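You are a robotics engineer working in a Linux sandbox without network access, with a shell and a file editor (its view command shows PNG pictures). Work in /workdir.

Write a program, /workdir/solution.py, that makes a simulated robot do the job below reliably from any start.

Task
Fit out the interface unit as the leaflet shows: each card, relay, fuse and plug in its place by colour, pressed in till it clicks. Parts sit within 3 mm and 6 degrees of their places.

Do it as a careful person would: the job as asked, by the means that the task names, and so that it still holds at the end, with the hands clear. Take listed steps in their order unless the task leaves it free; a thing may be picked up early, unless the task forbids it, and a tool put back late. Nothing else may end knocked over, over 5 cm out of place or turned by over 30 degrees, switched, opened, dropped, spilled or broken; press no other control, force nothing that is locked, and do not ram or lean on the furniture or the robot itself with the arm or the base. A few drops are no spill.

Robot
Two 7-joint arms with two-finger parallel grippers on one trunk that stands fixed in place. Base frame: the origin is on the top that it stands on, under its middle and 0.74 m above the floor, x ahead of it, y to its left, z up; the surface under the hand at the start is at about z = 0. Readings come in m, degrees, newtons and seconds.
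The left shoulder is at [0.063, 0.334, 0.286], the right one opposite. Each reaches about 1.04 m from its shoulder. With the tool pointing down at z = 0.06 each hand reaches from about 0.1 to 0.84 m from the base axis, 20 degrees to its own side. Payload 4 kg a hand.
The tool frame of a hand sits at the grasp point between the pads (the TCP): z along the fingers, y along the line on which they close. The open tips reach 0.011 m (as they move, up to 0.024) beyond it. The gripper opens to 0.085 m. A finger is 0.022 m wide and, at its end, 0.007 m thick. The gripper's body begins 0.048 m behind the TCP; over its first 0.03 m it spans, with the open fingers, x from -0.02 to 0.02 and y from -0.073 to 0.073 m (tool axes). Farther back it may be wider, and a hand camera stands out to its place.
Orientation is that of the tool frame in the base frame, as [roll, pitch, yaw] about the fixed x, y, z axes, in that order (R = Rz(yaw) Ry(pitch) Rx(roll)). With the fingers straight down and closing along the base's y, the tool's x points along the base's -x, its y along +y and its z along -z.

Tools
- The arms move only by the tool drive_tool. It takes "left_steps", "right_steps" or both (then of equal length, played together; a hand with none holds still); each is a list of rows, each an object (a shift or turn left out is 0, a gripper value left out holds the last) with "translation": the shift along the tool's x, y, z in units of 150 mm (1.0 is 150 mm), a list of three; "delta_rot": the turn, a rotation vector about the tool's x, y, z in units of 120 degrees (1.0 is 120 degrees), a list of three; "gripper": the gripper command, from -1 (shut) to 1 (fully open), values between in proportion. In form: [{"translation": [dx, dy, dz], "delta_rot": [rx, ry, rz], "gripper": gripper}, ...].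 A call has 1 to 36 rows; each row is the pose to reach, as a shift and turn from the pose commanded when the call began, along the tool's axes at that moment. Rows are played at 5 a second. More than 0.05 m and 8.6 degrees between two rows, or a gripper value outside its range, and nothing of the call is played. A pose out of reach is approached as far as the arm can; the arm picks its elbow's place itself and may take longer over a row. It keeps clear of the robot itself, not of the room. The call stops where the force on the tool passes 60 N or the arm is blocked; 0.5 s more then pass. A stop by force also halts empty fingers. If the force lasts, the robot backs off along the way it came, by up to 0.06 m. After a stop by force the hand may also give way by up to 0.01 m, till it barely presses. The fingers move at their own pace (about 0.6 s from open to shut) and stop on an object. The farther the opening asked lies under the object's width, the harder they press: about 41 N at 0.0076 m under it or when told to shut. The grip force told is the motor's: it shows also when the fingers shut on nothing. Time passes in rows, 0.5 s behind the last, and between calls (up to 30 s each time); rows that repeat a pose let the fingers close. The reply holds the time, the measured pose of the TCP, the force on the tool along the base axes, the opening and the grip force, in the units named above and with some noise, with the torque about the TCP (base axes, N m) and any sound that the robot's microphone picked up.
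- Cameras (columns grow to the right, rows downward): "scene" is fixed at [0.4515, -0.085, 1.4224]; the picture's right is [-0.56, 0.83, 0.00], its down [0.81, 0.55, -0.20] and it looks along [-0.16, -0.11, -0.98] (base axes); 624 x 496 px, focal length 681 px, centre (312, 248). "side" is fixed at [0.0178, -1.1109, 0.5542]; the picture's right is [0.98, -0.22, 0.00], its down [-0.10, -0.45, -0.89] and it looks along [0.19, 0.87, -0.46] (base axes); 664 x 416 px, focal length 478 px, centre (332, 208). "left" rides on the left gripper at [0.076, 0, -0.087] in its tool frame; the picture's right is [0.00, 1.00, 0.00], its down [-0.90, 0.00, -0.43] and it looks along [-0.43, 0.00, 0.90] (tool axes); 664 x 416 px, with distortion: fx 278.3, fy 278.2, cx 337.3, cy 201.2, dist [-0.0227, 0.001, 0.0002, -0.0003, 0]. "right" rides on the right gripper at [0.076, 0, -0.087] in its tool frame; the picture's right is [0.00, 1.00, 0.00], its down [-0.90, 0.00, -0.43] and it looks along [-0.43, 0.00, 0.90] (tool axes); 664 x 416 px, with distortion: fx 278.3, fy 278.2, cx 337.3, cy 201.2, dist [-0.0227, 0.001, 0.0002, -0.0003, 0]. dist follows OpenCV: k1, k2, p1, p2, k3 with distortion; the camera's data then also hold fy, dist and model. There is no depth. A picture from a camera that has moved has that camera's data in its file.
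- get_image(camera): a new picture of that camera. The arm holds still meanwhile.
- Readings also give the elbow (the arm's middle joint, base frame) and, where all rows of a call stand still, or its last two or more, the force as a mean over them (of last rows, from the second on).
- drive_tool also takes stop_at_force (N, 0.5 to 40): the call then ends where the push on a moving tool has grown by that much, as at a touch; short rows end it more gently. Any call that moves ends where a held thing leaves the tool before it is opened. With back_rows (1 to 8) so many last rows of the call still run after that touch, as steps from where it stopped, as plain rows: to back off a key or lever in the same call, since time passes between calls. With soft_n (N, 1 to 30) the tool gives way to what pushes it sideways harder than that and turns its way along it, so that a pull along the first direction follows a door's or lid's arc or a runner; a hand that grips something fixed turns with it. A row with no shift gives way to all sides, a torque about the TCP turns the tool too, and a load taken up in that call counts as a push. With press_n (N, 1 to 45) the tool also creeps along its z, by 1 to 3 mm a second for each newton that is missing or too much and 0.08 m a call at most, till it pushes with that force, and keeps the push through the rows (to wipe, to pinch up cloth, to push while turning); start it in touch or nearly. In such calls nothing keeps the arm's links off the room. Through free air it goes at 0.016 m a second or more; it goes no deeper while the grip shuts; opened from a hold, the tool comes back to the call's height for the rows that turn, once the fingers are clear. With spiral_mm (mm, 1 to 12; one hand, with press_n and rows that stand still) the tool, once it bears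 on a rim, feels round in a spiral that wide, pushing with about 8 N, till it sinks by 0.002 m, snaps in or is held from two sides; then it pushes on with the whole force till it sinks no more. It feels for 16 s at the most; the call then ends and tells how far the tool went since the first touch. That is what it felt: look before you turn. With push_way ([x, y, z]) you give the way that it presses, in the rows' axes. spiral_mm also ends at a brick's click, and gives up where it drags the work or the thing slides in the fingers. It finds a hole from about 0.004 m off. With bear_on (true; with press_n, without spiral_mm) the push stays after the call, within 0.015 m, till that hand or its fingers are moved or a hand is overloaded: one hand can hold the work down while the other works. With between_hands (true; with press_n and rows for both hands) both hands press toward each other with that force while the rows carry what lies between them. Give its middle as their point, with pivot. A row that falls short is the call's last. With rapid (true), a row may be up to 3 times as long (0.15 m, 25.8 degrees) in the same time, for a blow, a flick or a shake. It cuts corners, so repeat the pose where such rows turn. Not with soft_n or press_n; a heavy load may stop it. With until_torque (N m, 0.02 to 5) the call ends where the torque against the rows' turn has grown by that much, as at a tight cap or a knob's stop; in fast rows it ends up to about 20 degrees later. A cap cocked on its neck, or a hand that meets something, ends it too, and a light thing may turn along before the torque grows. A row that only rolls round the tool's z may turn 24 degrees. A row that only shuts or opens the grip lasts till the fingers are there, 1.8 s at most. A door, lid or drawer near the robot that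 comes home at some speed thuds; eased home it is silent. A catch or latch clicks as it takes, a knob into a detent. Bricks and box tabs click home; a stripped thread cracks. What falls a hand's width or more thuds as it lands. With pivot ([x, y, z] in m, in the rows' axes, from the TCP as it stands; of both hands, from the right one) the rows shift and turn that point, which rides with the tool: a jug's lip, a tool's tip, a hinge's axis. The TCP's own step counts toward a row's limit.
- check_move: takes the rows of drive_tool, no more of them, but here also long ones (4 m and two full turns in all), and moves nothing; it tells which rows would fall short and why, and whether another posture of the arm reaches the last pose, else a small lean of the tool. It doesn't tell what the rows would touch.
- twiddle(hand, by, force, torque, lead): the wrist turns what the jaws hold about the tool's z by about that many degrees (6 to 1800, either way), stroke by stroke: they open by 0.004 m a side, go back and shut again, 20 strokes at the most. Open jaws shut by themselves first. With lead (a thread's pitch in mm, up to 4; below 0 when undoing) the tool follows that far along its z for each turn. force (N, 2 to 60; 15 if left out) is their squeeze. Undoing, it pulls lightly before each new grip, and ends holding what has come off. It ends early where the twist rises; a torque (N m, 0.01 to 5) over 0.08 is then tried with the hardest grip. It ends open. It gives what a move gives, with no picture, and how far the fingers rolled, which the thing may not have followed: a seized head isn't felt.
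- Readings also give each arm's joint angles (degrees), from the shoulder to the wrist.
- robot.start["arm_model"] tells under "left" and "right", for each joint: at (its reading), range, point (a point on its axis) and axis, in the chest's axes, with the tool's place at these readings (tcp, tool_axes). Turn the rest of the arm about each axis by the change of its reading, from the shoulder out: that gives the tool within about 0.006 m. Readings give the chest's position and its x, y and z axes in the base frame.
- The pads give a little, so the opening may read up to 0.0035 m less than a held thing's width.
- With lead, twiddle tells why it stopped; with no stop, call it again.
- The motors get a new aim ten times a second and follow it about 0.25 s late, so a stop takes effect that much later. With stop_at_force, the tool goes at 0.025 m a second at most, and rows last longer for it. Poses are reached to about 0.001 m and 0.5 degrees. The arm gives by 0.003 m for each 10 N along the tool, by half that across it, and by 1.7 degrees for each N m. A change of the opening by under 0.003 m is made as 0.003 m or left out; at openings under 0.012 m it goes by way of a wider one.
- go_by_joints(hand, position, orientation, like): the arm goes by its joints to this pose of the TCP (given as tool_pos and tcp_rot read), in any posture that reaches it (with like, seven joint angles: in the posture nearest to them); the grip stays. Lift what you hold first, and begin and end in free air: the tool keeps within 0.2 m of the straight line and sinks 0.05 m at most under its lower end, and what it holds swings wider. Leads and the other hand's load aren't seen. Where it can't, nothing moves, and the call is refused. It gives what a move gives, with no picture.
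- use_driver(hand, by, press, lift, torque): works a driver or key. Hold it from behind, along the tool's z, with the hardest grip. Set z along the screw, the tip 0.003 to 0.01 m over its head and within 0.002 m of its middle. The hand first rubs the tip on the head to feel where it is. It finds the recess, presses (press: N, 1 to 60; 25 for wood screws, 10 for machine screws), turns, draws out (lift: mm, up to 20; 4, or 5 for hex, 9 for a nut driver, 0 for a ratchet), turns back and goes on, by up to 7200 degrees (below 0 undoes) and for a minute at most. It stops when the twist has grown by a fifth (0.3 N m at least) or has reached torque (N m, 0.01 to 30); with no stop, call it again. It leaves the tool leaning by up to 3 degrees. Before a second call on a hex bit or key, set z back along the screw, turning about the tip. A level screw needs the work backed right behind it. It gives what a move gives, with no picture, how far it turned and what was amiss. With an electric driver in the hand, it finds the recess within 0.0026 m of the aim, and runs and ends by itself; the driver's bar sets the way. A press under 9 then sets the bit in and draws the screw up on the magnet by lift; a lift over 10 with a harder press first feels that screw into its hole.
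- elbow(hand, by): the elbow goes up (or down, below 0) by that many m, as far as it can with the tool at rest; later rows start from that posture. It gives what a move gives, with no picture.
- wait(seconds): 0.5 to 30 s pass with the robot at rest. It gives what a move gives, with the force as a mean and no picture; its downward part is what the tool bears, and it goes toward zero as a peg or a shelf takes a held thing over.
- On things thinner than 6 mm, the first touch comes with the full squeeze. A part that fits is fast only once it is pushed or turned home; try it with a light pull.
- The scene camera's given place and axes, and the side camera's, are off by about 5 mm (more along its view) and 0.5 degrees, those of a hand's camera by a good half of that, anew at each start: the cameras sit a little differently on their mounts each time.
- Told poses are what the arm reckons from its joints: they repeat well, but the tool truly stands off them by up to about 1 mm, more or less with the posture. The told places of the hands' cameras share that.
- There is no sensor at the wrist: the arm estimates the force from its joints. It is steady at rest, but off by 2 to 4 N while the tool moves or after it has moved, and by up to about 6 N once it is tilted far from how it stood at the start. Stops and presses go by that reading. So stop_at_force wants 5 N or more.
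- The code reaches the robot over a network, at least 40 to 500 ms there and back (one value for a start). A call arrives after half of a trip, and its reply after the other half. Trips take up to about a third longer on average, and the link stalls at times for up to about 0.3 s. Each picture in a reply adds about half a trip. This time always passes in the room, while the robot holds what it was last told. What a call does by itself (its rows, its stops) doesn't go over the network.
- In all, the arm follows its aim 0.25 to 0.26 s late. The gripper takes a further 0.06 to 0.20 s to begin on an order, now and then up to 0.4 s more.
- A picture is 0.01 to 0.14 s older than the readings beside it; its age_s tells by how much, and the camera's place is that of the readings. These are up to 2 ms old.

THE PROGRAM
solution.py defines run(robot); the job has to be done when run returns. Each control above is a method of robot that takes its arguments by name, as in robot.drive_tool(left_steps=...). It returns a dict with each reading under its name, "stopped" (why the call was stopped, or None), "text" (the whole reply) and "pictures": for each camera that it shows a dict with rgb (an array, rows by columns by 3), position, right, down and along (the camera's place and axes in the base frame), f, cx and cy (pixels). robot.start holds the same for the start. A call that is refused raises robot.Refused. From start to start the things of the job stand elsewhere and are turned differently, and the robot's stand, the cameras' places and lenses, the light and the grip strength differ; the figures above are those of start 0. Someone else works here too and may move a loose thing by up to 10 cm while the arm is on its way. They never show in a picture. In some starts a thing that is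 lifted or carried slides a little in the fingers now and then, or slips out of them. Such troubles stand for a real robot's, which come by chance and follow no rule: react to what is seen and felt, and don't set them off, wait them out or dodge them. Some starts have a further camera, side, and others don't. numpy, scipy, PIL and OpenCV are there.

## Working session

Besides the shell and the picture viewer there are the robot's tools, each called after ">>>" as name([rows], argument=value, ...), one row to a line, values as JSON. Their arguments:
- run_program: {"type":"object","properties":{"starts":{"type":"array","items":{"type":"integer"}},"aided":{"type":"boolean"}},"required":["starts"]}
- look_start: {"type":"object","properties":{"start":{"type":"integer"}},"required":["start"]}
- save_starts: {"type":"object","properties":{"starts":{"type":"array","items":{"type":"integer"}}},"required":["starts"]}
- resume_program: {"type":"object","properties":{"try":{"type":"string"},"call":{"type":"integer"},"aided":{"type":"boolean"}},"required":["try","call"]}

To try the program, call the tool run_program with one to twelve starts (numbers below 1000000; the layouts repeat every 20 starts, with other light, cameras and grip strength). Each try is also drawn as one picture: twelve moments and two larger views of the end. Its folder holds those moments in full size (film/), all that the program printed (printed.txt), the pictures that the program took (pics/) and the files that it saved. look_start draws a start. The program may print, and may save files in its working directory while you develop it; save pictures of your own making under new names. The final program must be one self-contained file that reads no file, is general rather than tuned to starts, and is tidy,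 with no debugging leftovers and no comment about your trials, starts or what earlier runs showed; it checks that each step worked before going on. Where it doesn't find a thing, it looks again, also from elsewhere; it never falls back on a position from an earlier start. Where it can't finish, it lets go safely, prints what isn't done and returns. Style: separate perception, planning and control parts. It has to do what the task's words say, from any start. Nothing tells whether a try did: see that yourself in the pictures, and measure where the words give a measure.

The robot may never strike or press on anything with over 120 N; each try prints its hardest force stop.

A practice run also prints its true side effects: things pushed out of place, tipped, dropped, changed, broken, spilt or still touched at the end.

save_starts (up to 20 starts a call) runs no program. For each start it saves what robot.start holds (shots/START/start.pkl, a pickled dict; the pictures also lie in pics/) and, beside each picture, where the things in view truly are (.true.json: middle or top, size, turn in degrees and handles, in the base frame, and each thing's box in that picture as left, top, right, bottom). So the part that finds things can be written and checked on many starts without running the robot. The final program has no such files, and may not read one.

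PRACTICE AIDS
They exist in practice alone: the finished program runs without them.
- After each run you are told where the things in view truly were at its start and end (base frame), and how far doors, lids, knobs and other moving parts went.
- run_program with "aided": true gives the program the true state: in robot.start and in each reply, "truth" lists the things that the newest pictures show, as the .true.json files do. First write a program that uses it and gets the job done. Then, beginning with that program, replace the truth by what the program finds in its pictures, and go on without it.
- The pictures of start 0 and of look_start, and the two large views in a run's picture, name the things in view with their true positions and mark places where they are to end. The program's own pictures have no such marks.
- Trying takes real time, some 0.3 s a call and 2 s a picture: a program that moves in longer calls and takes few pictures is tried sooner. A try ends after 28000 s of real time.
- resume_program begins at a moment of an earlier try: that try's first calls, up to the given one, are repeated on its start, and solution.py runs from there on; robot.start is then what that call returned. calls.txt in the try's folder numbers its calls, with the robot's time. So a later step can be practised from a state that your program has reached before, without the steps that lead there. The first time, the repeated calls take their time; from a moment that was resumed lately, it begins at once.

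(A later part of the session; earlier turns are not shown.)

```bash
cd /workdir && cat dev/src/20_view.py dev/src/21_colour.py dev/src/22_fit.py
```

```text
# ======================================================================================================================
# Perception: pictures
# ======================================================================================================================


def camera_pose(picture):
    axes = np.array([picture["right"], picture["down"], picture["along"]], float).T
    return pose_of(Rotation.from_matrix(axes).as_matrix(), 1000 * np.array(picture["position"], float))


@dataclass(eq=False)
class Camera:
    """What is learnt about a hand camera: its lens, how it truly sits on its mount, and its colour cast."""
    focal: np.ndarray
    centre: np.ndarray
    distortion: np.ndarray
    size: np.ndarray
    correction: np.ndarray = field(default_factory=lambda: np.eye(4))
    gains: np.ndarray = field(default_factory=lambda: np.ones(3))

    @classmethod
    def of(cls, picture):
        return cls(np.array([picture["f"], picture.get("fy", picture["f"])]),
                   np.array([picture["cx"], picture["cy"]]) - 0.5, np.array(picture.get("dist", np.zeros(5))),
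                   np.array(picture["rgb"].shape[1::-1]))

    def pixels(self, points):
        """Where points given in the camera's frame show; those far outside the picture are kept outside."""
        x, y = np.moveaxis(np.clip(points[..., :2] / np.maximum(points[..., 2:], 1e-3), -2, 2), -1, 0)
        k1, k2, p1, p2, k3 = self.distortion
        r2 = x * x + y * y
        stretch = 1 + r2 * (k1 + r2 * (k2 + r2 * k3))
        return self.centre + self.focal * np.stack([x * stretch + 2 * p1 * x * y + p2 * (r2 + 2 * x * x),
                                                    y * stretch + 2 * p2 * x * y + p1 * (r2 + 2 * y * y)], axis=-1)

    def frames(self, pixels, border=0):
        return ((pixels >= border) & (pixels <= self.size - 1 - border)).all(-1)


@dataclass(eq=False)
class View:
    """A picture from a hand camera, with the hand as it stood."""
    camera: Camera
    image: np.ndarray
    told_pose: np.ndarray
    tool: np.ndarray
    opening: float
    likenesses: dict = field(default_factory=dict)

    @property
    def pose(self):
        return self.told_pose @ self.camera.correction

    @property
    def eye(self):
        return self.pose[:3, 3]

    @cached_property
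    def hand(self):
        return (fingers(self.opening) + finger_links(self.opening)).at(self.tool)

    def colours(self):
        """Hue, saturation and brightness of each pixel, with the colour cast and the exposure taken out."""
        smooth = cv2.GaussianBlur(self.image.astype(np.float32), (0, 0), 0.6) * self.camera.gains.astype(np.float32)
        hue, saturation, brightness = cv2.split(cv2.cvtColor(smooth, cv2.COLOR_RGB2HSV))
        return hue, saturation, brightness / np.percentile(brightness[::4, ::4], 75)

    def pixels(self, points):
        return self.camera.pixels(apply(inverse(self.pose), points))

    def sample(self, image, pixels, smooth=cv2.INTER_LINEAR):
        return cv2.remap(np.asarray(image, np.float32), pixels.astype(np.float32), None, smooth)

    def sees(self, points, blockers=Solids(), border=3):
        """For each point, whether it is in the picture and hidden neither by the hand nor by the blockers."""
        seen = self.camera.frames(self.pixels(points), border)
        seen[seen] = ~(self.hand.grown(1.5) + blockers).hide(self.eye, points[seen])
        return seen


# ======================================================================================================================
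# Perception: colours, and searching for a shape by them
# ======================================================================================================================

BENCH_TINT = np.array([0.05, 0.0, -0.11])   # log of the bench top's red, green and blue over its green, in white light
# The hue of each paint, and the saturation from which on a pixel is clearly not the bench or something grey.
PAINTS = {"red": (2, 0.4), "orange": (27, 0.45), "yellow": (51, 0.45), "green": (134, 0.18), "teal": (183, 0.2),
          "blue": (218, 0.35), "purple": (263, 0.2), "pink": (331, 0.36), "rose": (336, 0.16)}


def balance_camera(view):
    """Takes the camera's colour cast from the commonest tint on the bench."""
    spots = np.array([(x, y, 0.0) for x in range(0, 440, 5) for y in range(-450, 450, 5)])
    samples = view.sample(view.image, view.pixels(spots[view.sees(spots, ROBOT_BULK)])[None])[0]
    logs = np.log(samples[samples.max(1) < max(250, np.percentile(samples.max(1), 20))] + 1)
    tints = (logs - logs[:, 1:2])[logs[:, 1] > np.median(logs[:, 1]) - 0.3]
    crowds = [np.sum(np.linalg.norm(tints - tint, axis=1) < 0.04) for tint in tints[::20]]
    nearby = np.linalg.norm(tints - tints[::20][np.argmax(crowds)], axis=1) < 0.05
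    view.camera.gains = np.exp(BENCH_TINT - tints[nearby].mean(0))


def likeness(view, finish):
    """For each pixel, how much it looks like the finish (or like any one of a tuple of them), from 0 to 1."""
    if finish not in view.likenesses:
        hue, saturation, brightness = view.colours()
        if isinstance(finish, tuple):
            values = np.max([likeness(view, one) for one in finish], axis=0)
        elif finish == "dark":
            values = ramp(brightness, 0.65, 0.48) * ramp(saturation, 0.45, 0.3)
        elif finish == "ink":
            values = np.maximum(ramp(brightness, 0.8, 0.65), ramp(saturation, 0.2, 0.3))
        elif finish in ("grey", "white"):
            values = ramp(saturation, 0.105, 0.07) * ramp(brightness, *((0.5, 0.62) if finish == "grey" else (0.85, 1.0)))
        elif finish == "bench":
            values = ramp(np.abs(hue - 42), 25, 15) * ramp(saturation, 0.07, 0.105) * ramp(saturation, 0.3, 0.22)
        else:
            middle, least = PAINTS[finish]
            values = ramp(np.abs((hue - middle + 180) % 360 - 180), 21, 12) * ramp(saturation, 0.7 * least, least)
        view.likenesses[finish] = np.rint(255 * values).astype(np.uint8)
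    return view.likenesses[finish] * np.float32(1 / 255)


def agreement(views, shape, pose, paint, blockers=Solids()):
    """The share of the shape's visible surface that has the colours it should have."""
    points, normals, areas, boxes = shape.solids.at(pose).surface()
    matching = total = 0.0
    for view in views:
        weights = areas * ramp((unit(view.eye - points) * normals).sum(1), 0.2, 1)
        weights[weights > 0] *= view.sees(points[weights > 0], blockers + shape.solids.at(pose))
        for i, finish in enumerate(shape.finishes):
            if finish:
                values = view.sample(likeness(view, paint if finish == "paint" else finish), view.pixels(points)[None])[0]
                matching, total = matching + values @ (weights * (boxes == i)), total + weights @ (boxes == i)
    return matching / (total + 1.0)


def silhouette(solids, eye, level, origin, cell, size):
    """The boxes as the eye sees them on a level plane: for each cell the index of the nearest box, or -1."""
    corners = solids.corners()
    cells = (eye + (corners - eye) * (level - eye[2]) / (corners[..., 2:] - eye[2]))[..., :2] - origin
    image = np.zeros((size, size), np.uint8)
    order = np.lexsort((-np.linalg.norm(solids.poses[:, :3, 3] - eye, axis=1), corners[..., 2].max(1).round()))
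    for i in order:
        cv2.fillConvexPoly(image, cv2.convexHull((cells[i] * 16 / cell).astype(np.int32)), int(i) + 1, shift=4)
    return image.astype(int) - 1


def search(views, shape, poses, radius, level, cell, blockers=Solids(), paint=None):
    """Slides a shape over the views, as they show a level plane, up to the radius from each of the poses.

    Returns the best match for each pose, best first, with the area (square mm) whose colours speak for it less the
    area that speaks against it.
    """
    finishes = [paint if finish == "paint" else finish for finish in shape.finishes]
    corners = np.concatenate([shape.solids.at(pose).corners().reshape(-1, 3) for pose in poses])
    centre = (corners.min(0) + corners.max(0))[:2] / 2
    half = int(1.2 * np.abs(corners[:, :2] - centre).max() / cell) + 6
    slack = np.ceil(np.broadcast_to(radius, 2) / cell).astype(int)
    axes = [centre[i] + cell * np.arange(-half - slack[i], half + slack[i] + 1) for i in range(2)]
    spots = np.stack([*np.meshgrid(*axes), np.full((len(axes[1]), len(axes[0])), level)], axis=-1)
    scores = np.zeros((len(poses), 2 * slack[1] + 1, 2 * slack[0] + 1), np.float32)
    for view in views:
        seen = view.sees(spots.reshape(-1, 3), blockers).reshape(spots.shape[:2]).astype(np.float32)
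        pixels = view.pixels(spots)
        maps = {finish: view.sample(likeness(view, finish), pixels) * seen for finish in set(finishes) - {None}}
        for score, pose in zip(scores, poses):
            drawn = silhouette(shape.solids.at(pose), view.eye, level, centre - half * cell, cell, 2 * half + 1)
            for finish, values in maps.items():
                mask = np.array([own == finish for own in finishes] + [False], np.float32)[drawn]
                score += cv2.matchTemplate(2 * values - seen, mask, cv2.TM_CCORR)
            if paint:
                covered = (drawn >= 0).astype(np.float32)
                rim = cv2.dilate(covered, np.ones((9, 9))) - covered
                score -= cv2.matchTemplate(maps[paint], rim, cv2.TM_CCORR)
    offsets = [(np.unravel_index(score.argmax(), score.shape)[::-1] - slack) * cell for score in scores]
    return sorted(((score.max() * cell ** 2 / len(views), shift(*offset) @ pose)
                   for score, offset, pose in zip(scores, offsets, poses)), key=lambda match: -match[0])


def search_widely(views, shape, pose, radius, swivel, level, **options):
    """A wide search for a large shape, and finer ones from there, where the shape's perspective is right."""
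    pose = search(views, shape, swivelled(pose, np.arange(-swivel, swivel + 1, 5)), radius, level, 5, **options)[0][1]
    pose = search(views, shape, swivelled(pose, np.arange(-8, 9, 2)), 50, level, 3, **options)[0][1]
    return search(views, shape, swivelled(pose, np.arange(-2, 2.1, 0.5)), 6, level, 2, **options)[0][1]


def unexplained(view, finish, points, lookalikes):
    """How much the view shows the finish at each point, where no known thing with that finish is in line with it."""
    values = view.sample(cv2.blur(likeness(view, finish), (3, 3)), view.pixels(points))
    values[values > 0] *= np.isinf(lookalikes.depths(view.eye, points[values > 0]))
    return values


def paint_centre(views, finish, place, size, blockers, lookalikes):
    """The middle of the space near a place that has the finish in all views; None if there is no such space."""
    cells = place + size * np.array(list(itertools.product(np.linspace(-1, 1, 31), repeat=3)))
    cells = cells[cells[:, 2] > 0]
    seen = np.array([view.sees(cells, blockers) for view in views])
    values = np.array([unexplained(view, finish, cells[None], lookalikes)[0] for view in views])
    weights = np.where(seen, 0.1 + 0.9 * values, 0.5).prod(0) * ((values * seen > 0.3).sum(0) > 1)
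    if weights.sum() < 1:
        return None
    centre = place
    for reach in size * np.array([1.5, 0.9, 0.7, 0.7]):
        centre = np.average(cells, 0, weights * np.exp(-(np.linalg.norm(cells - centre, axis=1) / reach) ** 4) + 1e-9)
    return centre


def search_freely(views, kind, colour, centre, blockers, lookalikes):
    """Poses, best first, in which a part that is turned any way about the centre explains the colours in the views."""
    finishes = [colour if finish == "paint" else finish for finish in kind.finishes]
    disc = np.array([(x, y, 0) for x in range(-11, 12) for y in range(-11, 12) if np.hypot(x, y) < 11.5])
    rays = []
    for view in views:
        points = centre + disc @ view.pose[:3, :3].T * kind.height / 13
        points = points[view.sees(points)]
        values = [2 * view.sample(cv2.blur(likeness(view, finish), (3, 3)), view.pixels(points)[None])[0] - 1
                  if finish else np.zeros(len(points)) for finish in finishes]
        worth = np.array([0.4 if finish in ("dark", "grey") else 1.0 for finish in finishes])[:, None]
        worth = worth * np.where(np.isinf(lookalikes.depths(view.eye, points)) | (np.array(values) < 0), 1, 0.2)
        rays.append((view.eye, points - view.eye, blockers.depths(view.eye, points), values * worth))

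    def score(poses):
        total = 0
        for eye, ways, limits, values in rays:
            entries = kind.solids.at(poses[:, None]).entries(eye, ways).reshape(len(poses), len(values), -1)
            total += (values[entries.argmin(1), np.arange(len(ways))] * (entries.min(1) < limits)).sum(1)
        return total

    dice = np.random.default_rng(0)
    turns = Rotation.from_quat(dice.normal(size=(1200, 4))).as_matrix()
    poses = pose_of(turns, centre) @ shift(*-kind.heart)
    scores = np.concatenate([score(some) for some in np.array_split(poses, 40)])
    for count, spread in ((50, 1.0), (40, 0.8), (30, 0.6), (20, 0.5), (14, 0.4), (10, 0.3), (8, 0.2), (8, 0.15)):
        best, poses, scores = kind.distinct(poses[np.argsort(-scores)], count), [], []
        for pose in best:
            steps = dice.normal(size=(30, 6)) * spread * np.repeat([kind.height / 11, 12], 3)
            tried = np.r_[pose[None], pose @ shift(*kind.heart) @ twist(steps) @ shift(*-kind.heart)]
            values = score(tried)
            poses.append(tried[values.argmax()])
            scores.append(values.max())
        poses, scores = np.array(poses), np.array(scores)
    return poses[np.argsort(-scores)]


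# ======================================================================================================================
# Perception: fitting a model to the edges in pictures
# ======================================================================================================================

MOUNT_SPREAD = np.array([2, 2, 2, 0.2, 0.2, 0.2])


@dataclass
class Fit:
    """A fitted pose, with three shares that tell how far to trust it."""
    pose: np.ndarray
    seen: float = 0.0        # of the model's edges, those in view
    support: float = 0.0     # of the edges in view, those that showed
    agreement: float = 0.0   # of the surface in view, what has the right colour

    @property
    def merit(self):
        return self.support * self.agreement


def edge_samples(view, shape, pose, blockers):
    """Points along the edges that should show in the view, their normals in the picture, and their share of all."""
    ends = apply(pose, shape.edges)
    spans = np.diff(view.pixels(ends), axis=1)[:, 0]
    counts = np.clip(np.linalg.norm(spans, axis=1) / 3, 0, 40).round().astype(int)
    edge = np.repeat(np.arange(len(ends)), counts)
    along = (np.arange(len(edge)) - (np.cumsum(counts) - counts)[edge] + 0.75) / (counts[edge] + 0.5)
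    points = ends[edge, 0] + (ends[edge, 1] - ends[edge, 0]) * along[:, None]
    facing = ~shape.solids.at(pose).hide(view.eye, points)
    points, edge = points[facing], edge[facing]
    seen = view.sees(points, blockers, 6)
    return points[seen], unit(spans[edge[seen]]) @ [[0, 1], [-1, 0]], seen.sum() / max(len(seen), 1)


def nearest_edges(view, pixels, normals, reach):
    """How far along its normal each pixel is from an edge in the picture, and how distinct that edge is (0 to 1)."""
    steps = np.arange(-reach - 1, reach + 1.01, 0.5)
    lines = pixels[:, None] + normals[:, None] * steps[:, None]
    tangents = (normals @ [[0, 1], [-1, 0]])[:, None]
    strips = np.concatenate([lines + side * tangents for side in (-1, 0, 1)], axis=1)
    profiles = np.mean(np.split(view.sample(view.image, strips, cv2.INTER_CUBIC), 3, axis=1), 0)
    slopes = np.linalg.norm(profiles[:, 2:] - profiles[:, :-2], axis=-1) / np.sqrt(3)
    before, here, after, steps = slopes[:, :-2], slopes[:, 1:-1], slopes[:, 2:], steps[2:-2]
    merits = ((here >= before) & (here > after) & (here > 2.5)) * np.sqrt(here) * np.exp(-1.4 * (steps / reach) ** 2)
    best = np.arange(len(pixels)), merits.argmax(1)
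    offsets = steps[best[1]] + 0.25 * (before - after)[best] / np.minimum((before - 2 * here + after)[best], -1e-6)
    return offsets, ramp(here[best], 2, 10) * (merits[best] > 0)


def fit_edges(views, shape, pose, frame, spread, paint=None, blockers=Solids(), reaches=(4, 2.5, 1.5)):
    """Moves a shape, along and about the axes of the frame by about the spread, until its edges lie on those seen."""
    spread = np.asarray(spread, float)
    free = np.flatnonzero(spread)
    state, result = np.zeros(6), Fit(pose)

    def place(values):
        return frame @ twist(values) @ inverse(frame) @ pose

    for reach in reaches:
        current, targets, shares = place(state), [], []
        for view in views:
            points, normals, share = edge_samples(view, shape, current, blockers)
            shares.append(share)
            if len(points):
                offsets, weights = nearest_edges(view, view.pixels(points), normals, reach)
                goals = (view.pixels(points) * normals).sum(1) + offsets
                targets.append((view, apply(inverse(current), points), normals, goals, weights))
        if not targets:
            break

        def errors(values):
            moved = place(values)
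            return np.concatenate([(view.pixels(apply(moved, points)) * normals).sum(1) - goals
                                   for view, points, normals, goals, _ in targets])

        start, weights = errors(state), np.concatenate([target[-1] for target in targets])
        slopes = np.array([errors(state + 0.01 * np.eye(6)[i]) - start for i in free]).T / 0.01
        prior, step = np.diag(spread[free] ** -2.0), np.zeros(len(free))
        for scale in reach * np.array([0.8, 0.6, 0.4, 0.3, 0.3, 0.3]):
            weighted = slopes.T * weights / (1 + ((start + slopes @ step) / scale) ** 2) ** 2
            step = np.linalg.solve(weighted @ slopes + prior, -weighted @ start - prior @ state[free])
        state[free] += step
        support = np.mean(weights * np.exp(-((start + slopes @ step) / 0.7) ** 2))
        result = Fit(place(state), max(shares), support)
    result.agreement = agreement(views, shape, result.pose, paint, blockers)
    return result


def fit_upright(views, shape, pose, slide, swivel, rise=0.0, lean=0.0, **options):
    """Fits a shape that rests on something level: it may slide and swivel by about so much, and perhaps rise and lean."""
    return fit_edges(views, shape, pose, shift(*pose[:3, 3]), (slide, slide, rise, lean, lean, swivel), **options)


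def correct_mount(views, fits):
    """Corrects the mount of the views' camera so that its fits of the unit agree on one level pose.

    Returns that pose, and by how many pixels the views still disagree with it.
    """
    camera, points = views[0].camera, UNIT.edges.reshape(-1, 3)
    seen = [points[view.sees(apply(fit.pose, points))][::6] for view, fit in zip(views, fits)]
    targets = [view.pixels(apply(fit.pose, own)) for view, fit, own in zip(views, fits, seen)]

    def errors(values):
        camera.correction = twist(values[3:])
        return np.concatenate([(view.pixels(apply(flat_pose(*values[:3]), own)) - target).ravel()
                               for view, own, target in zip(views, seen, targets)] + [values[3:] / MOUNT_SPREAD])

    first = fits[0].pose
    values = least_squares(errors, np.r_[first[:2, 3], heading(first), np.zeros(6)], loss="soft_l1").x
    return flat_pose(*values[:3]), np.sqrt(np.mean(errors(values)[:-6] ** 2))
```

```bash
cd /workdir && cat dev/src/23_find.py dev/src/30_kin.py dev/src/32_look.py
```

```text
# ======================================================================================================================
# Perception: finding the things of the job
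# ======================================================================================================================


@dataclass(eq=False)
class Part:
    kind: Kind
    colour: str
    pose: np.ndarray
    loose: bool = False   # it does not stand in a pocket, slot or socket
    stray: bool = False   # it is loose and has come to rest on or against something else than the bench

    def __str__(self):
        return f"{self.colour} {self.kind.name}"

    @property
    def centre(self):
        return apply(self.pose, self.kind.middle)

    @property
    def bulk(self):
        return self.kind.solids.at(self.pose)


def best_of(fits):
    return max(fits, key=lambda fit: fit.merit)


def locate_unit(view):
    return refit_unit(view, search_widely([view], UNIT, flat_pose(320, 0, -90), (200, 400), 180, 28, blockers=ROBOT_BULK))


def refit_unit(view, pose):
    """Fits the unit with a camera that is not calibrated yet, so that it may seem a little too near, far or tilted."""
    line = unit(pose[:3, 3] - view.eye)
    return max((fit_upright([view], UNIT, shift(*depth * line) @ pose, 4, 1, 4, 0.5, reaches=(4, 3, 2.5, 2, 1.5))
                for depth in (-7, 0, 7)), key=lambda fit: fit.support)


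def relocate_unit(view, pose):
    """Fits the unit near a known pose, also after a search around it, as the camera may be too far off for a fit."""
    found = search([view], UNIT, swivelled(pose, np.arange(-3, 3.1, 0.5)), 20, 28, 1.5)[0][1]
    return max((refit_unit(view, guess) for guess in (pose, found)), key=lambda fit: fit.support)


def calibrate(views, pose):
    """Calibrates the views' camera on the unit. Returns the unit's pose, or None if too few views agree on one."""
    for fit_unit in (relocate_unit, refit_unit):
        fits = [fit_unit(view, pose) for view in views]
        least = max(0.5, 0.8 * max(fit.support for fit in fits))
        good = [(view, fit) for view, fit in zip(views, fits) if fit.support > least]
        if len(good) < 3:
            return None
        pose, misfit = correct_mount(*zip(*good))
    return pose if misfit < 0.6 else None


def locate(views, shape, near, radius, swivel, level, blockers, paint=None):
    """The pose of a large thing that stands on the bench within the radius of a pose; None if it does not show."""
    guess = search_widely(views, shape, near, radius, swivel, level, blockers=blockers, paint=paint)
    fit = fit_upright(views, shape, guess, 4, 1.5, blockers=blockers, paint=paint)
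    return fit.pose if fit.support > 0.2 and fit.agreement > 0.5 else None


def read_leaflet(view, leaflet):
    """The colour for each socket, from the drawing of the finished unit; None if it does not show clearly."""
    nudges = np.array(list(itertools.product(np.arange(-6, 6.1, 0.5), np.arange(-6, 6.1, 0.5), [0])))
    tables = {kind: [] for kind in COLOURS}
    for kind, seat in SOCKETS:
        patch = kind.solids[kind.finishes.index("paint")].surface()[0] * (0.6, 0.9, 0)
        points = apply(leaflet @ PLAN, nudges[:, None] + apply(seat, np.unique(patch, axis=0)) * (PLAN_SCALE, PLAN_SCALE, 0))
        if not view.sees(points[len(nudges) // 2]).all():
            return None
        tables[kind].append([view.sample(likeness(view, colour), view.pixels(points)).mean(1) * (colour != "white")
                             for colour in COLOURS[kind]])
    nudge = sum(np.max(table, axis=1).sum(0) for table in tables.values()).argmax()
    colours = []
    for kind, table in tables.items():
        shares = np.array(table)[..., nudge]
        for row, column in zip(*linear_sum_assignment(-shares)):
            colours.append(COLOURS[kind][column])
            if colours[-1] != "white" and shares[row, column] < max(0.1, shares[row].max()):
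                return None
    return colours


def recognise(views, kind, poses, blockers):
    """The part that stands in about one of the poses, in a pocket or slot; None if there is none."""
    fit = best_of(fit_upright(views, kind, pose, 2, 1.5, 0.3, 0.3, paint=COLOURS[kind], blockers=blockers)
                  for pose in poses)
    shares = {colour: agreement(views, kind, fit.pose, colour, blockers) for colour in COLOURS[kind]}
    colour = max(shares, key=shares.get)
    return Part(kind, colour, fit.pose) if fit.support > 0.3 and shares[colour] > 0.45 else None


def parts_in_holder(views, holder, blockers):
    """The holder's pose, the right way round, and the parts that stand in it."""
    holder = best_of(fit_upright(views, HOLDER, holder @ flip, 3, 1.5, paint="rose", blockers=blockers)
                     for flip in HALF_TURNS).pose
    found = [recognise(views, kind, [holder @ seat], blockers + HOLDER.solids.at(holder)) for kind, seat in POCKETS]
    return holder, [part for part in found if part]


def cards_in_rack(views, rack, slots, blockers):
    """The rack's pose and the cards that stand in it, given the slots that are thought to be filled."""
    rack = fit_upright(views, rack_with_cards(slots), rack, 3, 1.5, paint=COLOURS[CARD], blockers=blockers).pose
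    found = []
    for slot in SLOTS:
        around = joined(CARD.solids.at(other) for other in slots if other is not slot) + RACK_BULK
        found.append(recognise(views, CARD, rack @ slot @ HALF_TURNS @ CARD_LEAN, blockers + around.at(rack)))
    return rack, [card for card in found if card]


def spot_paint(views, finish, spots, blockers, lookalikes):
    """Places in a grid of spots, clearest first, where the views show a patch of the finish that is not accounted for."""
    cover = np.zeros(spots.shape[:2], np.float32)
    for view in views:
        values = unexplained(view, finish, spots, lookalikes)
        values[values > 0] *= view.sees(spots[values > 0], blockers)
        cover = np.maximum(cover, cv2.blur(values, (7, 7)))
    places = []
    while cover.max() > 0.2 and len(places) < 4:
        places.append(spots[np.unravel_index(cover.argmax(), cover.shape)])
        cover[np.linalg.norm((spots - places[-1])[..., :2], axis=-1) < 35] = 0
    return places


def identify_loose(views, kind, colour, place, blockers):
    """Fits of a part that rests on the bench near the place, in each way that its colours allow, best first."""
    poses = np.concatenate([shift(*place[:2]) @ turn("z", np.arange(0, 360, 10)) @ rest for rest in kind.rests])
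    cell = max(1.0, kind.height / 50)
    matches = search(views, kind, poses, 22 * cell, 12, cell, blockers, colour)
    guesses = kind.distinct([pose for score, pose in matches if score > 0.6 * matches[0][0]], 8)
    fits = [fit_upright(views, kind, pose, 2, 5, paint=colour, blockers=blockers) for pose in guesses]
    return sorted((fit for fit in fits if blockers.gaps(fit.pose @ kind.solids.poses[None], kind.solids)[0] > -2.5),
                  key=lambda fit: -fit.merit)


def identify_stray(views, kind, colour, place, blockers, lookalikes):
    """Fits of a part that has come to rest near the place, on or against anything, best first."""
    centre = paint_centre(views, kind.cue(colour), place, 1.3 * kind.height, blockers, lookalikes)
    guesses = [] if centre is None else search_freely(views, kind, colour, centre, blockers, lookalikes)
    fits = [fit_edges(views, kind, pose, pose @ shift(*kind.heart), (3, 3, 3, 6, 6, 6), paint=colour, blockers=blockers,
                      reaches=(5, 4, 3, 2.5, 2, 1.5)) for pose in guesses]
    return sorted(fits, key=lambda fit: -fit.merit)


def is_clear_cut(kind, fits, support, lead):
    """Whether the best of the fits is well supported, and those that differ from it stay below a share of its merit."""
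    return bool(fits) and fits[0].support > support and fits[0].agreement > 0.5 and all(
        fit.merit < lead * fits[0].merit or kind.alike(fit.pose, fits[0].pose) for fit in fits[1:])


def refit_part(view, part, blockers):
    """Fits a part again from close by, where it may be up to a centimetre from where it was thought to be."""
    level = part.bulk.corners()[..., 2].max() - 4
    guesses = [shift(*nudge) @ part.pose for nudge in ((0, 0), (3, 0), (-3, 0), (0, 3), (0, -3))]
    if part.loose:
        poses = shift(*part.centre) @ turn("z", np.arange(-15, 16, 5)) @ shift(*-part.centre) @ part.pose
        guesses += [pose for _, pose in search([view], part.kind, poses, 10, level, 1, blockers, part.colour)[:2]]
    return best_of(fit_upright([view], part.kind, guess, 2, 2.5, 0.3, 0.2, paint=part.colour, blockers=blockers)
                   for guess in guesses)


def is_in_place(view, part, blockers):
    """Whether the view shows a fitted part where it should be."""
    fit = fit_upright([view], part.kind, part.pose, 1.5, 2, 1, 1, paint=part.colour, blockers=blockers)
    distance, angle = difference(fit.pose, part.pose)
    return fit.seen > 0.25 and fit.support > 0.3 and fit.agreement > 0.45 and distance < 3 and angle < 6


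def swung_to_seam(view, pose, pads):
    """The pose of a held card, swung about the pads till the board ends where the green ends, if that is in view."""
    poses = pads @ turn("y", np.arange(-4, 4.01, 0.1)) @ inverse(pads) @ pose
    seam = CARD_SEAM * (np.sign(apply(inverse(pose), view.eye)[0]), 1, 1)
    points = np.array([apply(swung, seam) for swung in poses])
    green = np.median(view.sample(view.image, view.pixels(points)) * view.camera.gains @ (-0.5, 1, -0.5), axis=1)
    green[~view.sees(points.mean(1), CARD.solids[3].at(pose).grown(1))] = np.nan
    drops = np.nan_to_num(np.convolve(green, np.repeat([-0.1, 0, 0.1], [10, 1, 10]), "valid"))
    return poses[drops.argmax() + 10] if drops.max() > 4.5 else pose


def fit_held(view, part, grip):
    """Fits the part between the fingers. It may have slid down, as it hangs now or as it hung when it was lifted.

    Only a slide across the line of sight shows, so of these two ways the one is tried that lies more across it.
    """
    pose, pads = view.tool @ inverse(grip), view.tool @ shift(z=finger_tip(view.opening) - 10)
    sight = apply(inverse(pose), view.eye) - part.kind.middle
    up = min(pose[2, :3], part.pose[2, :3], key=lambda way: abs(way @ sight))
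    slides = np.arange(0, 13, 1.5)
    fits = [fit_edges([view], part.kind, pose @ shift(*-slide * up), pads, (0.3, 0.5, 0.3, 0.2, 0.3, 0.2),
                      paint=part.colour, reaches=(2.5, 2, 1.5)) for slide in slides]
    merits = np.array([fit.merit * fit.agreement for fit in fits]) * np.exp(-slides / 25)
    fit = fits[merits.argmax() if merits.max() > 1.1 * merits[0] else 0]
    return replace(fit, pose=swung_to_seam(view, fit.pose, pads)) if part.kind is CARD else fit


# ======================================================================================================================
# Perception: what is known about the bench
# ======================================================================================================================


@dataclass
class Bench:
    unit: np.ndarray = None
    leaflet: np.ndarray = None
    holder: np.ndarray = None
    rack: np.ndarray = None
    parts: list = field(default_factory=list)     # those that wait to be fitted
    fitted: dict = field(default_factory=dict)    # by the number of the socket
    unexplored: Solids = field(default_factory=lambda: box(4000, 4000, (0, 280)))

    def missing(self):
        """The kinds and colours of the parts that are neither fitted nor known to be somewhere."""
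        known = [(part.kind, part.colour) for part in self.parts + list(self.fitted.values())]
        return list(Counter((kind, colour) for kind in COLOURS for colour in COLOURS[kind]) - Counter(known))

    def lacks(self, kind):
        return any(own is kind for own, _ in self.missing())

    def filled_slots(self):
        return [slot for slot in SLOTS if any(difference(self.rack @ slot, part.pose)[0] < 12 for part in self.parts)]

    def in_unit(self, without=None):
        """The unit as it looks, with the parts that are in it."""
        return UNIT.solids.at(self.unit) + joined(part.bulk for part in self.fitted.values() if part is not without)

    def things(self, without=None):
        """All that stands on the bench and may hide something."""
        fixtures = ((UNIT_BULK, self.unit), (LEAFLET_BULK, self.leaflet), (HOLDER.solids, self.holder),
                    (RACK_BULK, self.rack))
        return (ROBOT_BULK + joined(bulk.at(pose) for bulk, pose in fixtures if pose is not None)
                + joined(part.bulk for part in self.parts + list(self.fitted.values()) if part is not without))

    def obstacles(self, without=None):
        borders = BENCH_BORDERS.at(flat_pose(320, -185, -90) if self.unit is None else self.unit)
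        return self.things(without) + BENCH_TOP + borders + self.unexplored

    def lookalikes(self, colours):
        """The known things that show any of the colours."""
        parts = [part.bulk for part in self.parts + list(self.fitted.values())
                 if set(colours) & {*part.kind.cue(part.colour), "blue" if part.kind is CARD else None}]
        backplane = BACKPLANE.at(self.unit) if "green" in colours else Solids()
        return (joined(parts) + backplane + LEAFLET_BULK[:1].at(self.leaflet) + ROBOT_BULK).grown(3)

    def spots(self, cell, level=0.0):
        """A level grid over the bench top."""
        xs, ys = np.meshgrid(*(np.arange(*span, cell) for span in BENCH_AREA))
        return apply(self.unit, np.stack([xs, ys, np.full(xs.shape, level)], axis=-1))

    def ledges(self, cell, level):
        """A grid over the bench top and over all that stands on it, the given level above either."""
        spots, things = self.spots(cell, 140.0), self.things() + BENCH_TOP
        drops = np.array([things.entries(row, -UP[None]).min(0) for row in spots])
        return spots - (np.clip(drops, 0, 140) - level)[..., None] * UP


# ======================================================================================================================
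# Planning: arm postures and routes
# ======================================================================================================================

ELBOW_SWINGS = np.array([0, -15, 15, -30, 30, -45, 45, -60, 60])
PARKED = np.array([0.0, -5, 0, 45, 0, 45, 0])


def parked_like(posture):
    """The folded posture that leaves the two rolling joints of the wrist as they are."""
    return np.where([0, 0, 0, 0, 1, 0, 1], posture, PARKED)


def zyz_angles(rotations, flip):
    """Angles of turns about z, y and z that make up the rotations; flip (1 or -1) is the sign of the middle one."""
    first = np.arctan2(flip * rotations[..., 1, 2], flip * rotations[..., 0, 2])
    middle = flip * np.arccos(np.clip(rotations[..., 2, 2], -1, 1))
    last = np.arctan2(flip * rotations[..., 2, 1], -flip * rotations[..., 2, 0])
    return np.degrees(np.stack([first, middle, last], axis=-1))


class Kinematics:
    """One arm: three joints at the shoulder, one at the elbow and three at the wrist."""

    def __init__(self, model, chest):
        self.limits = np.array(model["range"], float)
        self.axes, self.points = np.zeros((7, 3)), np.zeros((7, 3))
        moved = np.eye(4)
        for i, reading in enumerate(model["at"]):
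            back = inverse(moved) @ chest
            self.axes[i] = unit(back[:3, :3] @ model["axis"][i])
            self.points[i] = apply(back, 1000 * np.array(model["point"][i]))
            moved = moved @ self.joint_motion(i, np.array([reading]))[0]
        tool_axes = Rotation.from_matrix(np.array(model["tool_axes"]).T).as_matrix()
        self.home = inverse(moved) @ chest @ pose_of(tool_axes, 1000 * np.array(model["tcp"]))
        self.signs = np.sign(self.axes.sum(1))
        heights = np.r_[self.points[[1, 3, 5], 2], self.home[2, 3]]
        self.shoulder = np.r_[self.points[0, :2], heights[0]]
        self.upper, self.fore, self.hand = np.diff(heights)
        self.links = joined(box(0, 0, span, radius).at(shift(*self.points[joint]))
                            for joint, span, radius in ((1, (170, self.upper), 60), (3, (0, self.fore), 56)))

    def joint_motion(self, joint, angles):
        rotations = Rotation.from_rotvec(np.outer(angles, self.axes[joint]), degrees=True).as_matrix()
        return pose_of(rotations, self.points[joint] - rotations @ self.points[joint])

    def forward(self, postures):
        """The tool's poses and the poses of the two long links, for rows of joint angles."""
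        postures = np.atleast_2d(postures)
        chain = list(itertools.accumulate((self.joint_motion(i, postures[:, i]) for i in range(7)), np.matmul))
        return chain[6] @ self.home, np.stack([chain[2], chain[4]], axis=1) @ self.links.poses

    def tool(self, posture):
        return self.forward(posture)[0][0]

    def postures(self, tools):
        """Joint angles (tools x options x 7) for the elbow swings and both wrist bends, and how strained each is."""
        span = tools[:, None, :3, 3] - self.hand * tools[:, None, :3, 2] - self.shoulder
        distance, ahead = np.linalg.norm(span, axis=-1, keepdims=True), unit(span)
        along = np.clip((distance ** 2 + self.upper ** 2 - self.fore ** 2) / (2 * distance), -self.upper, self.upper)
        aside = unit(np.cross(UP, ahead))
        swing = np.radians(ELBOW_SWINGS)[:, None]
        outward = np.cross(ahead, aside) * np.cos(swing) + aside * np.sin(swing)
        upper = (ahead * along + outward * np.sqrt(self.upper ** 2 - along ** 2)) / self.upper
        hinge = np.cross(outward, ahead)
        bend = np.degrees(np.arccos(np.clip((upper * unit(span - self.upper * upper)).sum(-1), -1, 1)))
        frames = np.stack([np.cross(hinge, upper), hinge, upper], axis=-1)
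        forward, backward = zyz_angles(frames, 1), zyz_angles(frames, -1)
        shoulder = np.where(np.abs(forward[..., 2:]) <= 90, forward, backward)
        forearm = frames @ turn("y", bend)[..., :3, :3]
        wrist = np.swapaxes(forearm, -1, -2) @ tools[:, None, :3, :3] @ self.home[:3, :3].T
        angles = np.concatenate([np.concatenate([shoulder, bend[..., None], zyz_angles(wrist, flip)], axis=-1)
                                 for flip in (1, -1)], axis=1) * self.signs
        room = np.minimum(angles - self.limits[:, 0], self.limits[:, 1] - angles) - (10, 4, 10, 2, 10, 4, 8)
        room[..., 3] = np.minimum(room[..., 3], angles[..., 3] - 22)
        strain = (np.exp(-np.maximum(room, 0) / 6).sum(-1) + np.tile(np.abs(ELBOW_SWINGS), 2) / 90
                  + np.abs(angles[..., 4]) / 180)
        return angles, np.where(room.min(-1) > 0, strain, np.inf)

    def best_postures(self, tools, rise, obstacles):
        """For each pose the easiest posture at the top of a straight rise from it, and its cost (inf if none)."""
        low, strain = self.postures(tools)
        high, strain_high = self.postures(raised(tools, rise))
        costs = np.maximum(strain, strain_high)
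        costs[np.abs(high - low)[..., 3:].max(-1) > 70] = np.inf
        for postures in (low, high) if rise else (low,):
            left = np.isfinite(costs)
            gaps = obstacles.gaps(self.forward(postures[left])[1], self.links, 50) if left.any() else 0
            costs[left] += np.where(gaps > 10, (50 - gaps) / 60, np.inf)
        best, rows = costs.argmin(1), np.arange(len(tools))
        return high[rows, best], costs[rows, best]

    def reaching(self, posture, goal):
        """The posture near the given one that brings the tool to the goal, leaning where it has to."""
        weights = np.array([1, 1, 1, 0.7, 0.7, 0.7])
        for _ in range(8):
            tools = self.forward(posture + np.r_[np.zeros((1, 7)), np.eye(7)])[0]
            errors = np.array([twist_of(inverse(goal) @ tool) for tool in tools]) * weights
            slopes = errors[1:] - errors[0]
            step = np.linalg.solve(slopes @ slopes.T + 0.3 * np.eye(7), -slopes @ errors[0])
            posture = np.clip(posture + np.clip(step, -15, 15), self.limits[:, 0] + 3, self.limits[:, 1] - 1)
        return posture

    def bulk(self, posture, opening):
        tools, links = self.forward(posture)
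        return Solids(links[0], self.links.half, self.links.radius) + hand_bulk(opening).at(tools[0])


def waypoints(kinematics, start, goal):
    """Ever more postures by way of which an arm may get from one to the other, and how much room it is to keep."""

    def displaced(offsets, postures=(start, goal, (start + goal) / 2)):
        return [kinematics.reaching(posture, shift(*offset) @ kinematics.tool(posture))
                for offset in offsets for posture in postures]

    nodes = [start, goal] + [np.r_[posture[0], parked_like(posture)[1:]] for posture in (start, goal)]
    nodes += displaced([(0, 0, z) for z in (50, 110, 200)])
    yield nodes, 1.0
    nodes += displaced([(x, y, z) for x, y in ((90, 0), (-70, 0), (30, 90), (30, -90)) for z in (90, 220)])
    nodes += displaced([(0, 0, 350)])
    yield nodes, 1.0
    nodes += displaced([(x, y, 15) for x in (-40, 0, 40) for y in (-40, 0, 40)], (start, goal))
    yield nodes, 0.5


def plan_route(kinematics, start, goal, load, obstacles):
    """Low postures between which the joints can move evenly while the arm and its load keep clear, or None."""

    def gaps(postures):
        tools, links = kinematics.forward(postures)
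        return np.minimum(obstacles.gaps(tools[:, None] @ load.poses, load, 25),
                          obstacles.gaps(links, kinematics.links, 25))

    end_gaps = gaps([start, goal])
    end_points = kinematics.forward([start, goal])[0][:, :3, 3]

    def is_clear(a, b, room):
        postures = np.linspace(a, b, int(np.abs(a - b).max() / 2) + 3)
        away = np.linalg.norm(kinematics.forward(postures)[0][:, None, :3, 3] - end_points, axis=-1)
        return (gaps(postures) >= np.minimum(18 * room, (end_gaps - 1.5 + 0.15 * room ** 2 * away).min(1))).all()

    for nodes, room in waypoints(kinematics, start, goal):
        climbs = np.maximum(kinematics.forward(nodes)[0][:, 2, 3] - end_points[:, 2].max(), 0)
        queue, reached = [(0.0, 0.0, (0,))], set()
        while queue:
            _, length, path = heapq.heappop(queue)
            last = path[-1]
            if last in reached or (len(path) > 1 and not is_clear(nodes[path[-2]], nodes[last], room)):
                continue
            if last == 1:
                return [nodes[i] for i in path[1:]]
            reached.add(last)
            for i in set(range(len(nodes))) - reached:
                total = length + np.linalg.norm(nodes[i] - nodes[last]) + 10 + 0.2 * climbs[i]
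                heapq.heappush(queue, (total + np.linalg.norm(nodes[i] - goal), total, path + (i,)))
    return None


def route_height(kinematics, route):
    """How high the tool gets on a route."""
    return kinematics.forward(np.linspace(route[:-1], route[1:], 10).reshape(-1, 7))[0][:, 2, 3].max()


# ======================================================================================================================
# Planning: where to look from
# ======================================================================================================================

VIEW_DIRECTIONS = [(0, 0)] + [(azimuth, slant) for slant in (14, 28, 42) for azimuth in range(0, 360, 45)]
VIEW_POSES = np.array([turn("z", azimuth) @ turn("y", slant) @ turn("z", roll - azimuth) @ turn("x", 180)
                       for azimuth, slant in VIEW_DIRECTIONS for roll in range(0, 360, 30)])


def patch(centre, width, length=None):
    """A level grid of points around a place."""
    steps = np.linspace(-0.5, 0.5, 5)
    return centre + np.array([(a * width, b * (length or width), 0) for a in steps for b in steps])


def plan_views(arm, points, distance, obstacles, blockers, earlier=(), line=-UP, aslant=False):
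    """Postures, best first, in which the camera sees the points unlike the earlier views do.

    It looks about along the given line, or else aslant to it and from a side from which it has not looked before.
    """
    cameras = shift(*points.mean(0)) @ VIEW_POSES @ shift(z=-distance) @ turn("x", -8)
    tools = cameras @ inverse(CAMERA_MOUNT)
    postures, costs = arm.kinematics.best_postures(tools, 0, obstacles)
    bulk = hand_bulk(FULL_OPENING)
    costs[obstacles.gaps(tools[:, None] @ bulk.poses, bulk) < 22] = np.inf
    costs += np.abs(postures - arm.posture).max(1) / 90
    slants = angles_to(VIEW_POSES[:, :3, 2], line)
    if aslant:
        costs += np.abs(slants - 33) / 7
        costs += sum(6 * ramp(angles_to(VIEW_POSES[:, :3, 2], points.mean(0) - view.eye), 50, 10) for view in earlier)
    else:
        costs += slants / 22
    own = fingers(FULL_OPENING) + finger_links(FULL_OPENING)
    for i in np.flatnonzero(np.isfinite(costs)):
        seen = (arm.camera.frames(arm.camera.pixels(apply(inverse(cameras[i]), points)), 15)
                & ~(own.grown(5).at(tools[i]) + blockers).hide(cameras[i, :3, 3], points))
        costs[i] += 12 * (1 - seen.mean())
        costs[i] += sum(5 * ramp(difference(cameras[i], view.pose)[1], 100, 20) for view in earlier if not aslant)
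    return [(costs[i], postures[i], tools[i]) for i in np.argsort(costs)[:6] if np.isfinite(costs[i])]
```

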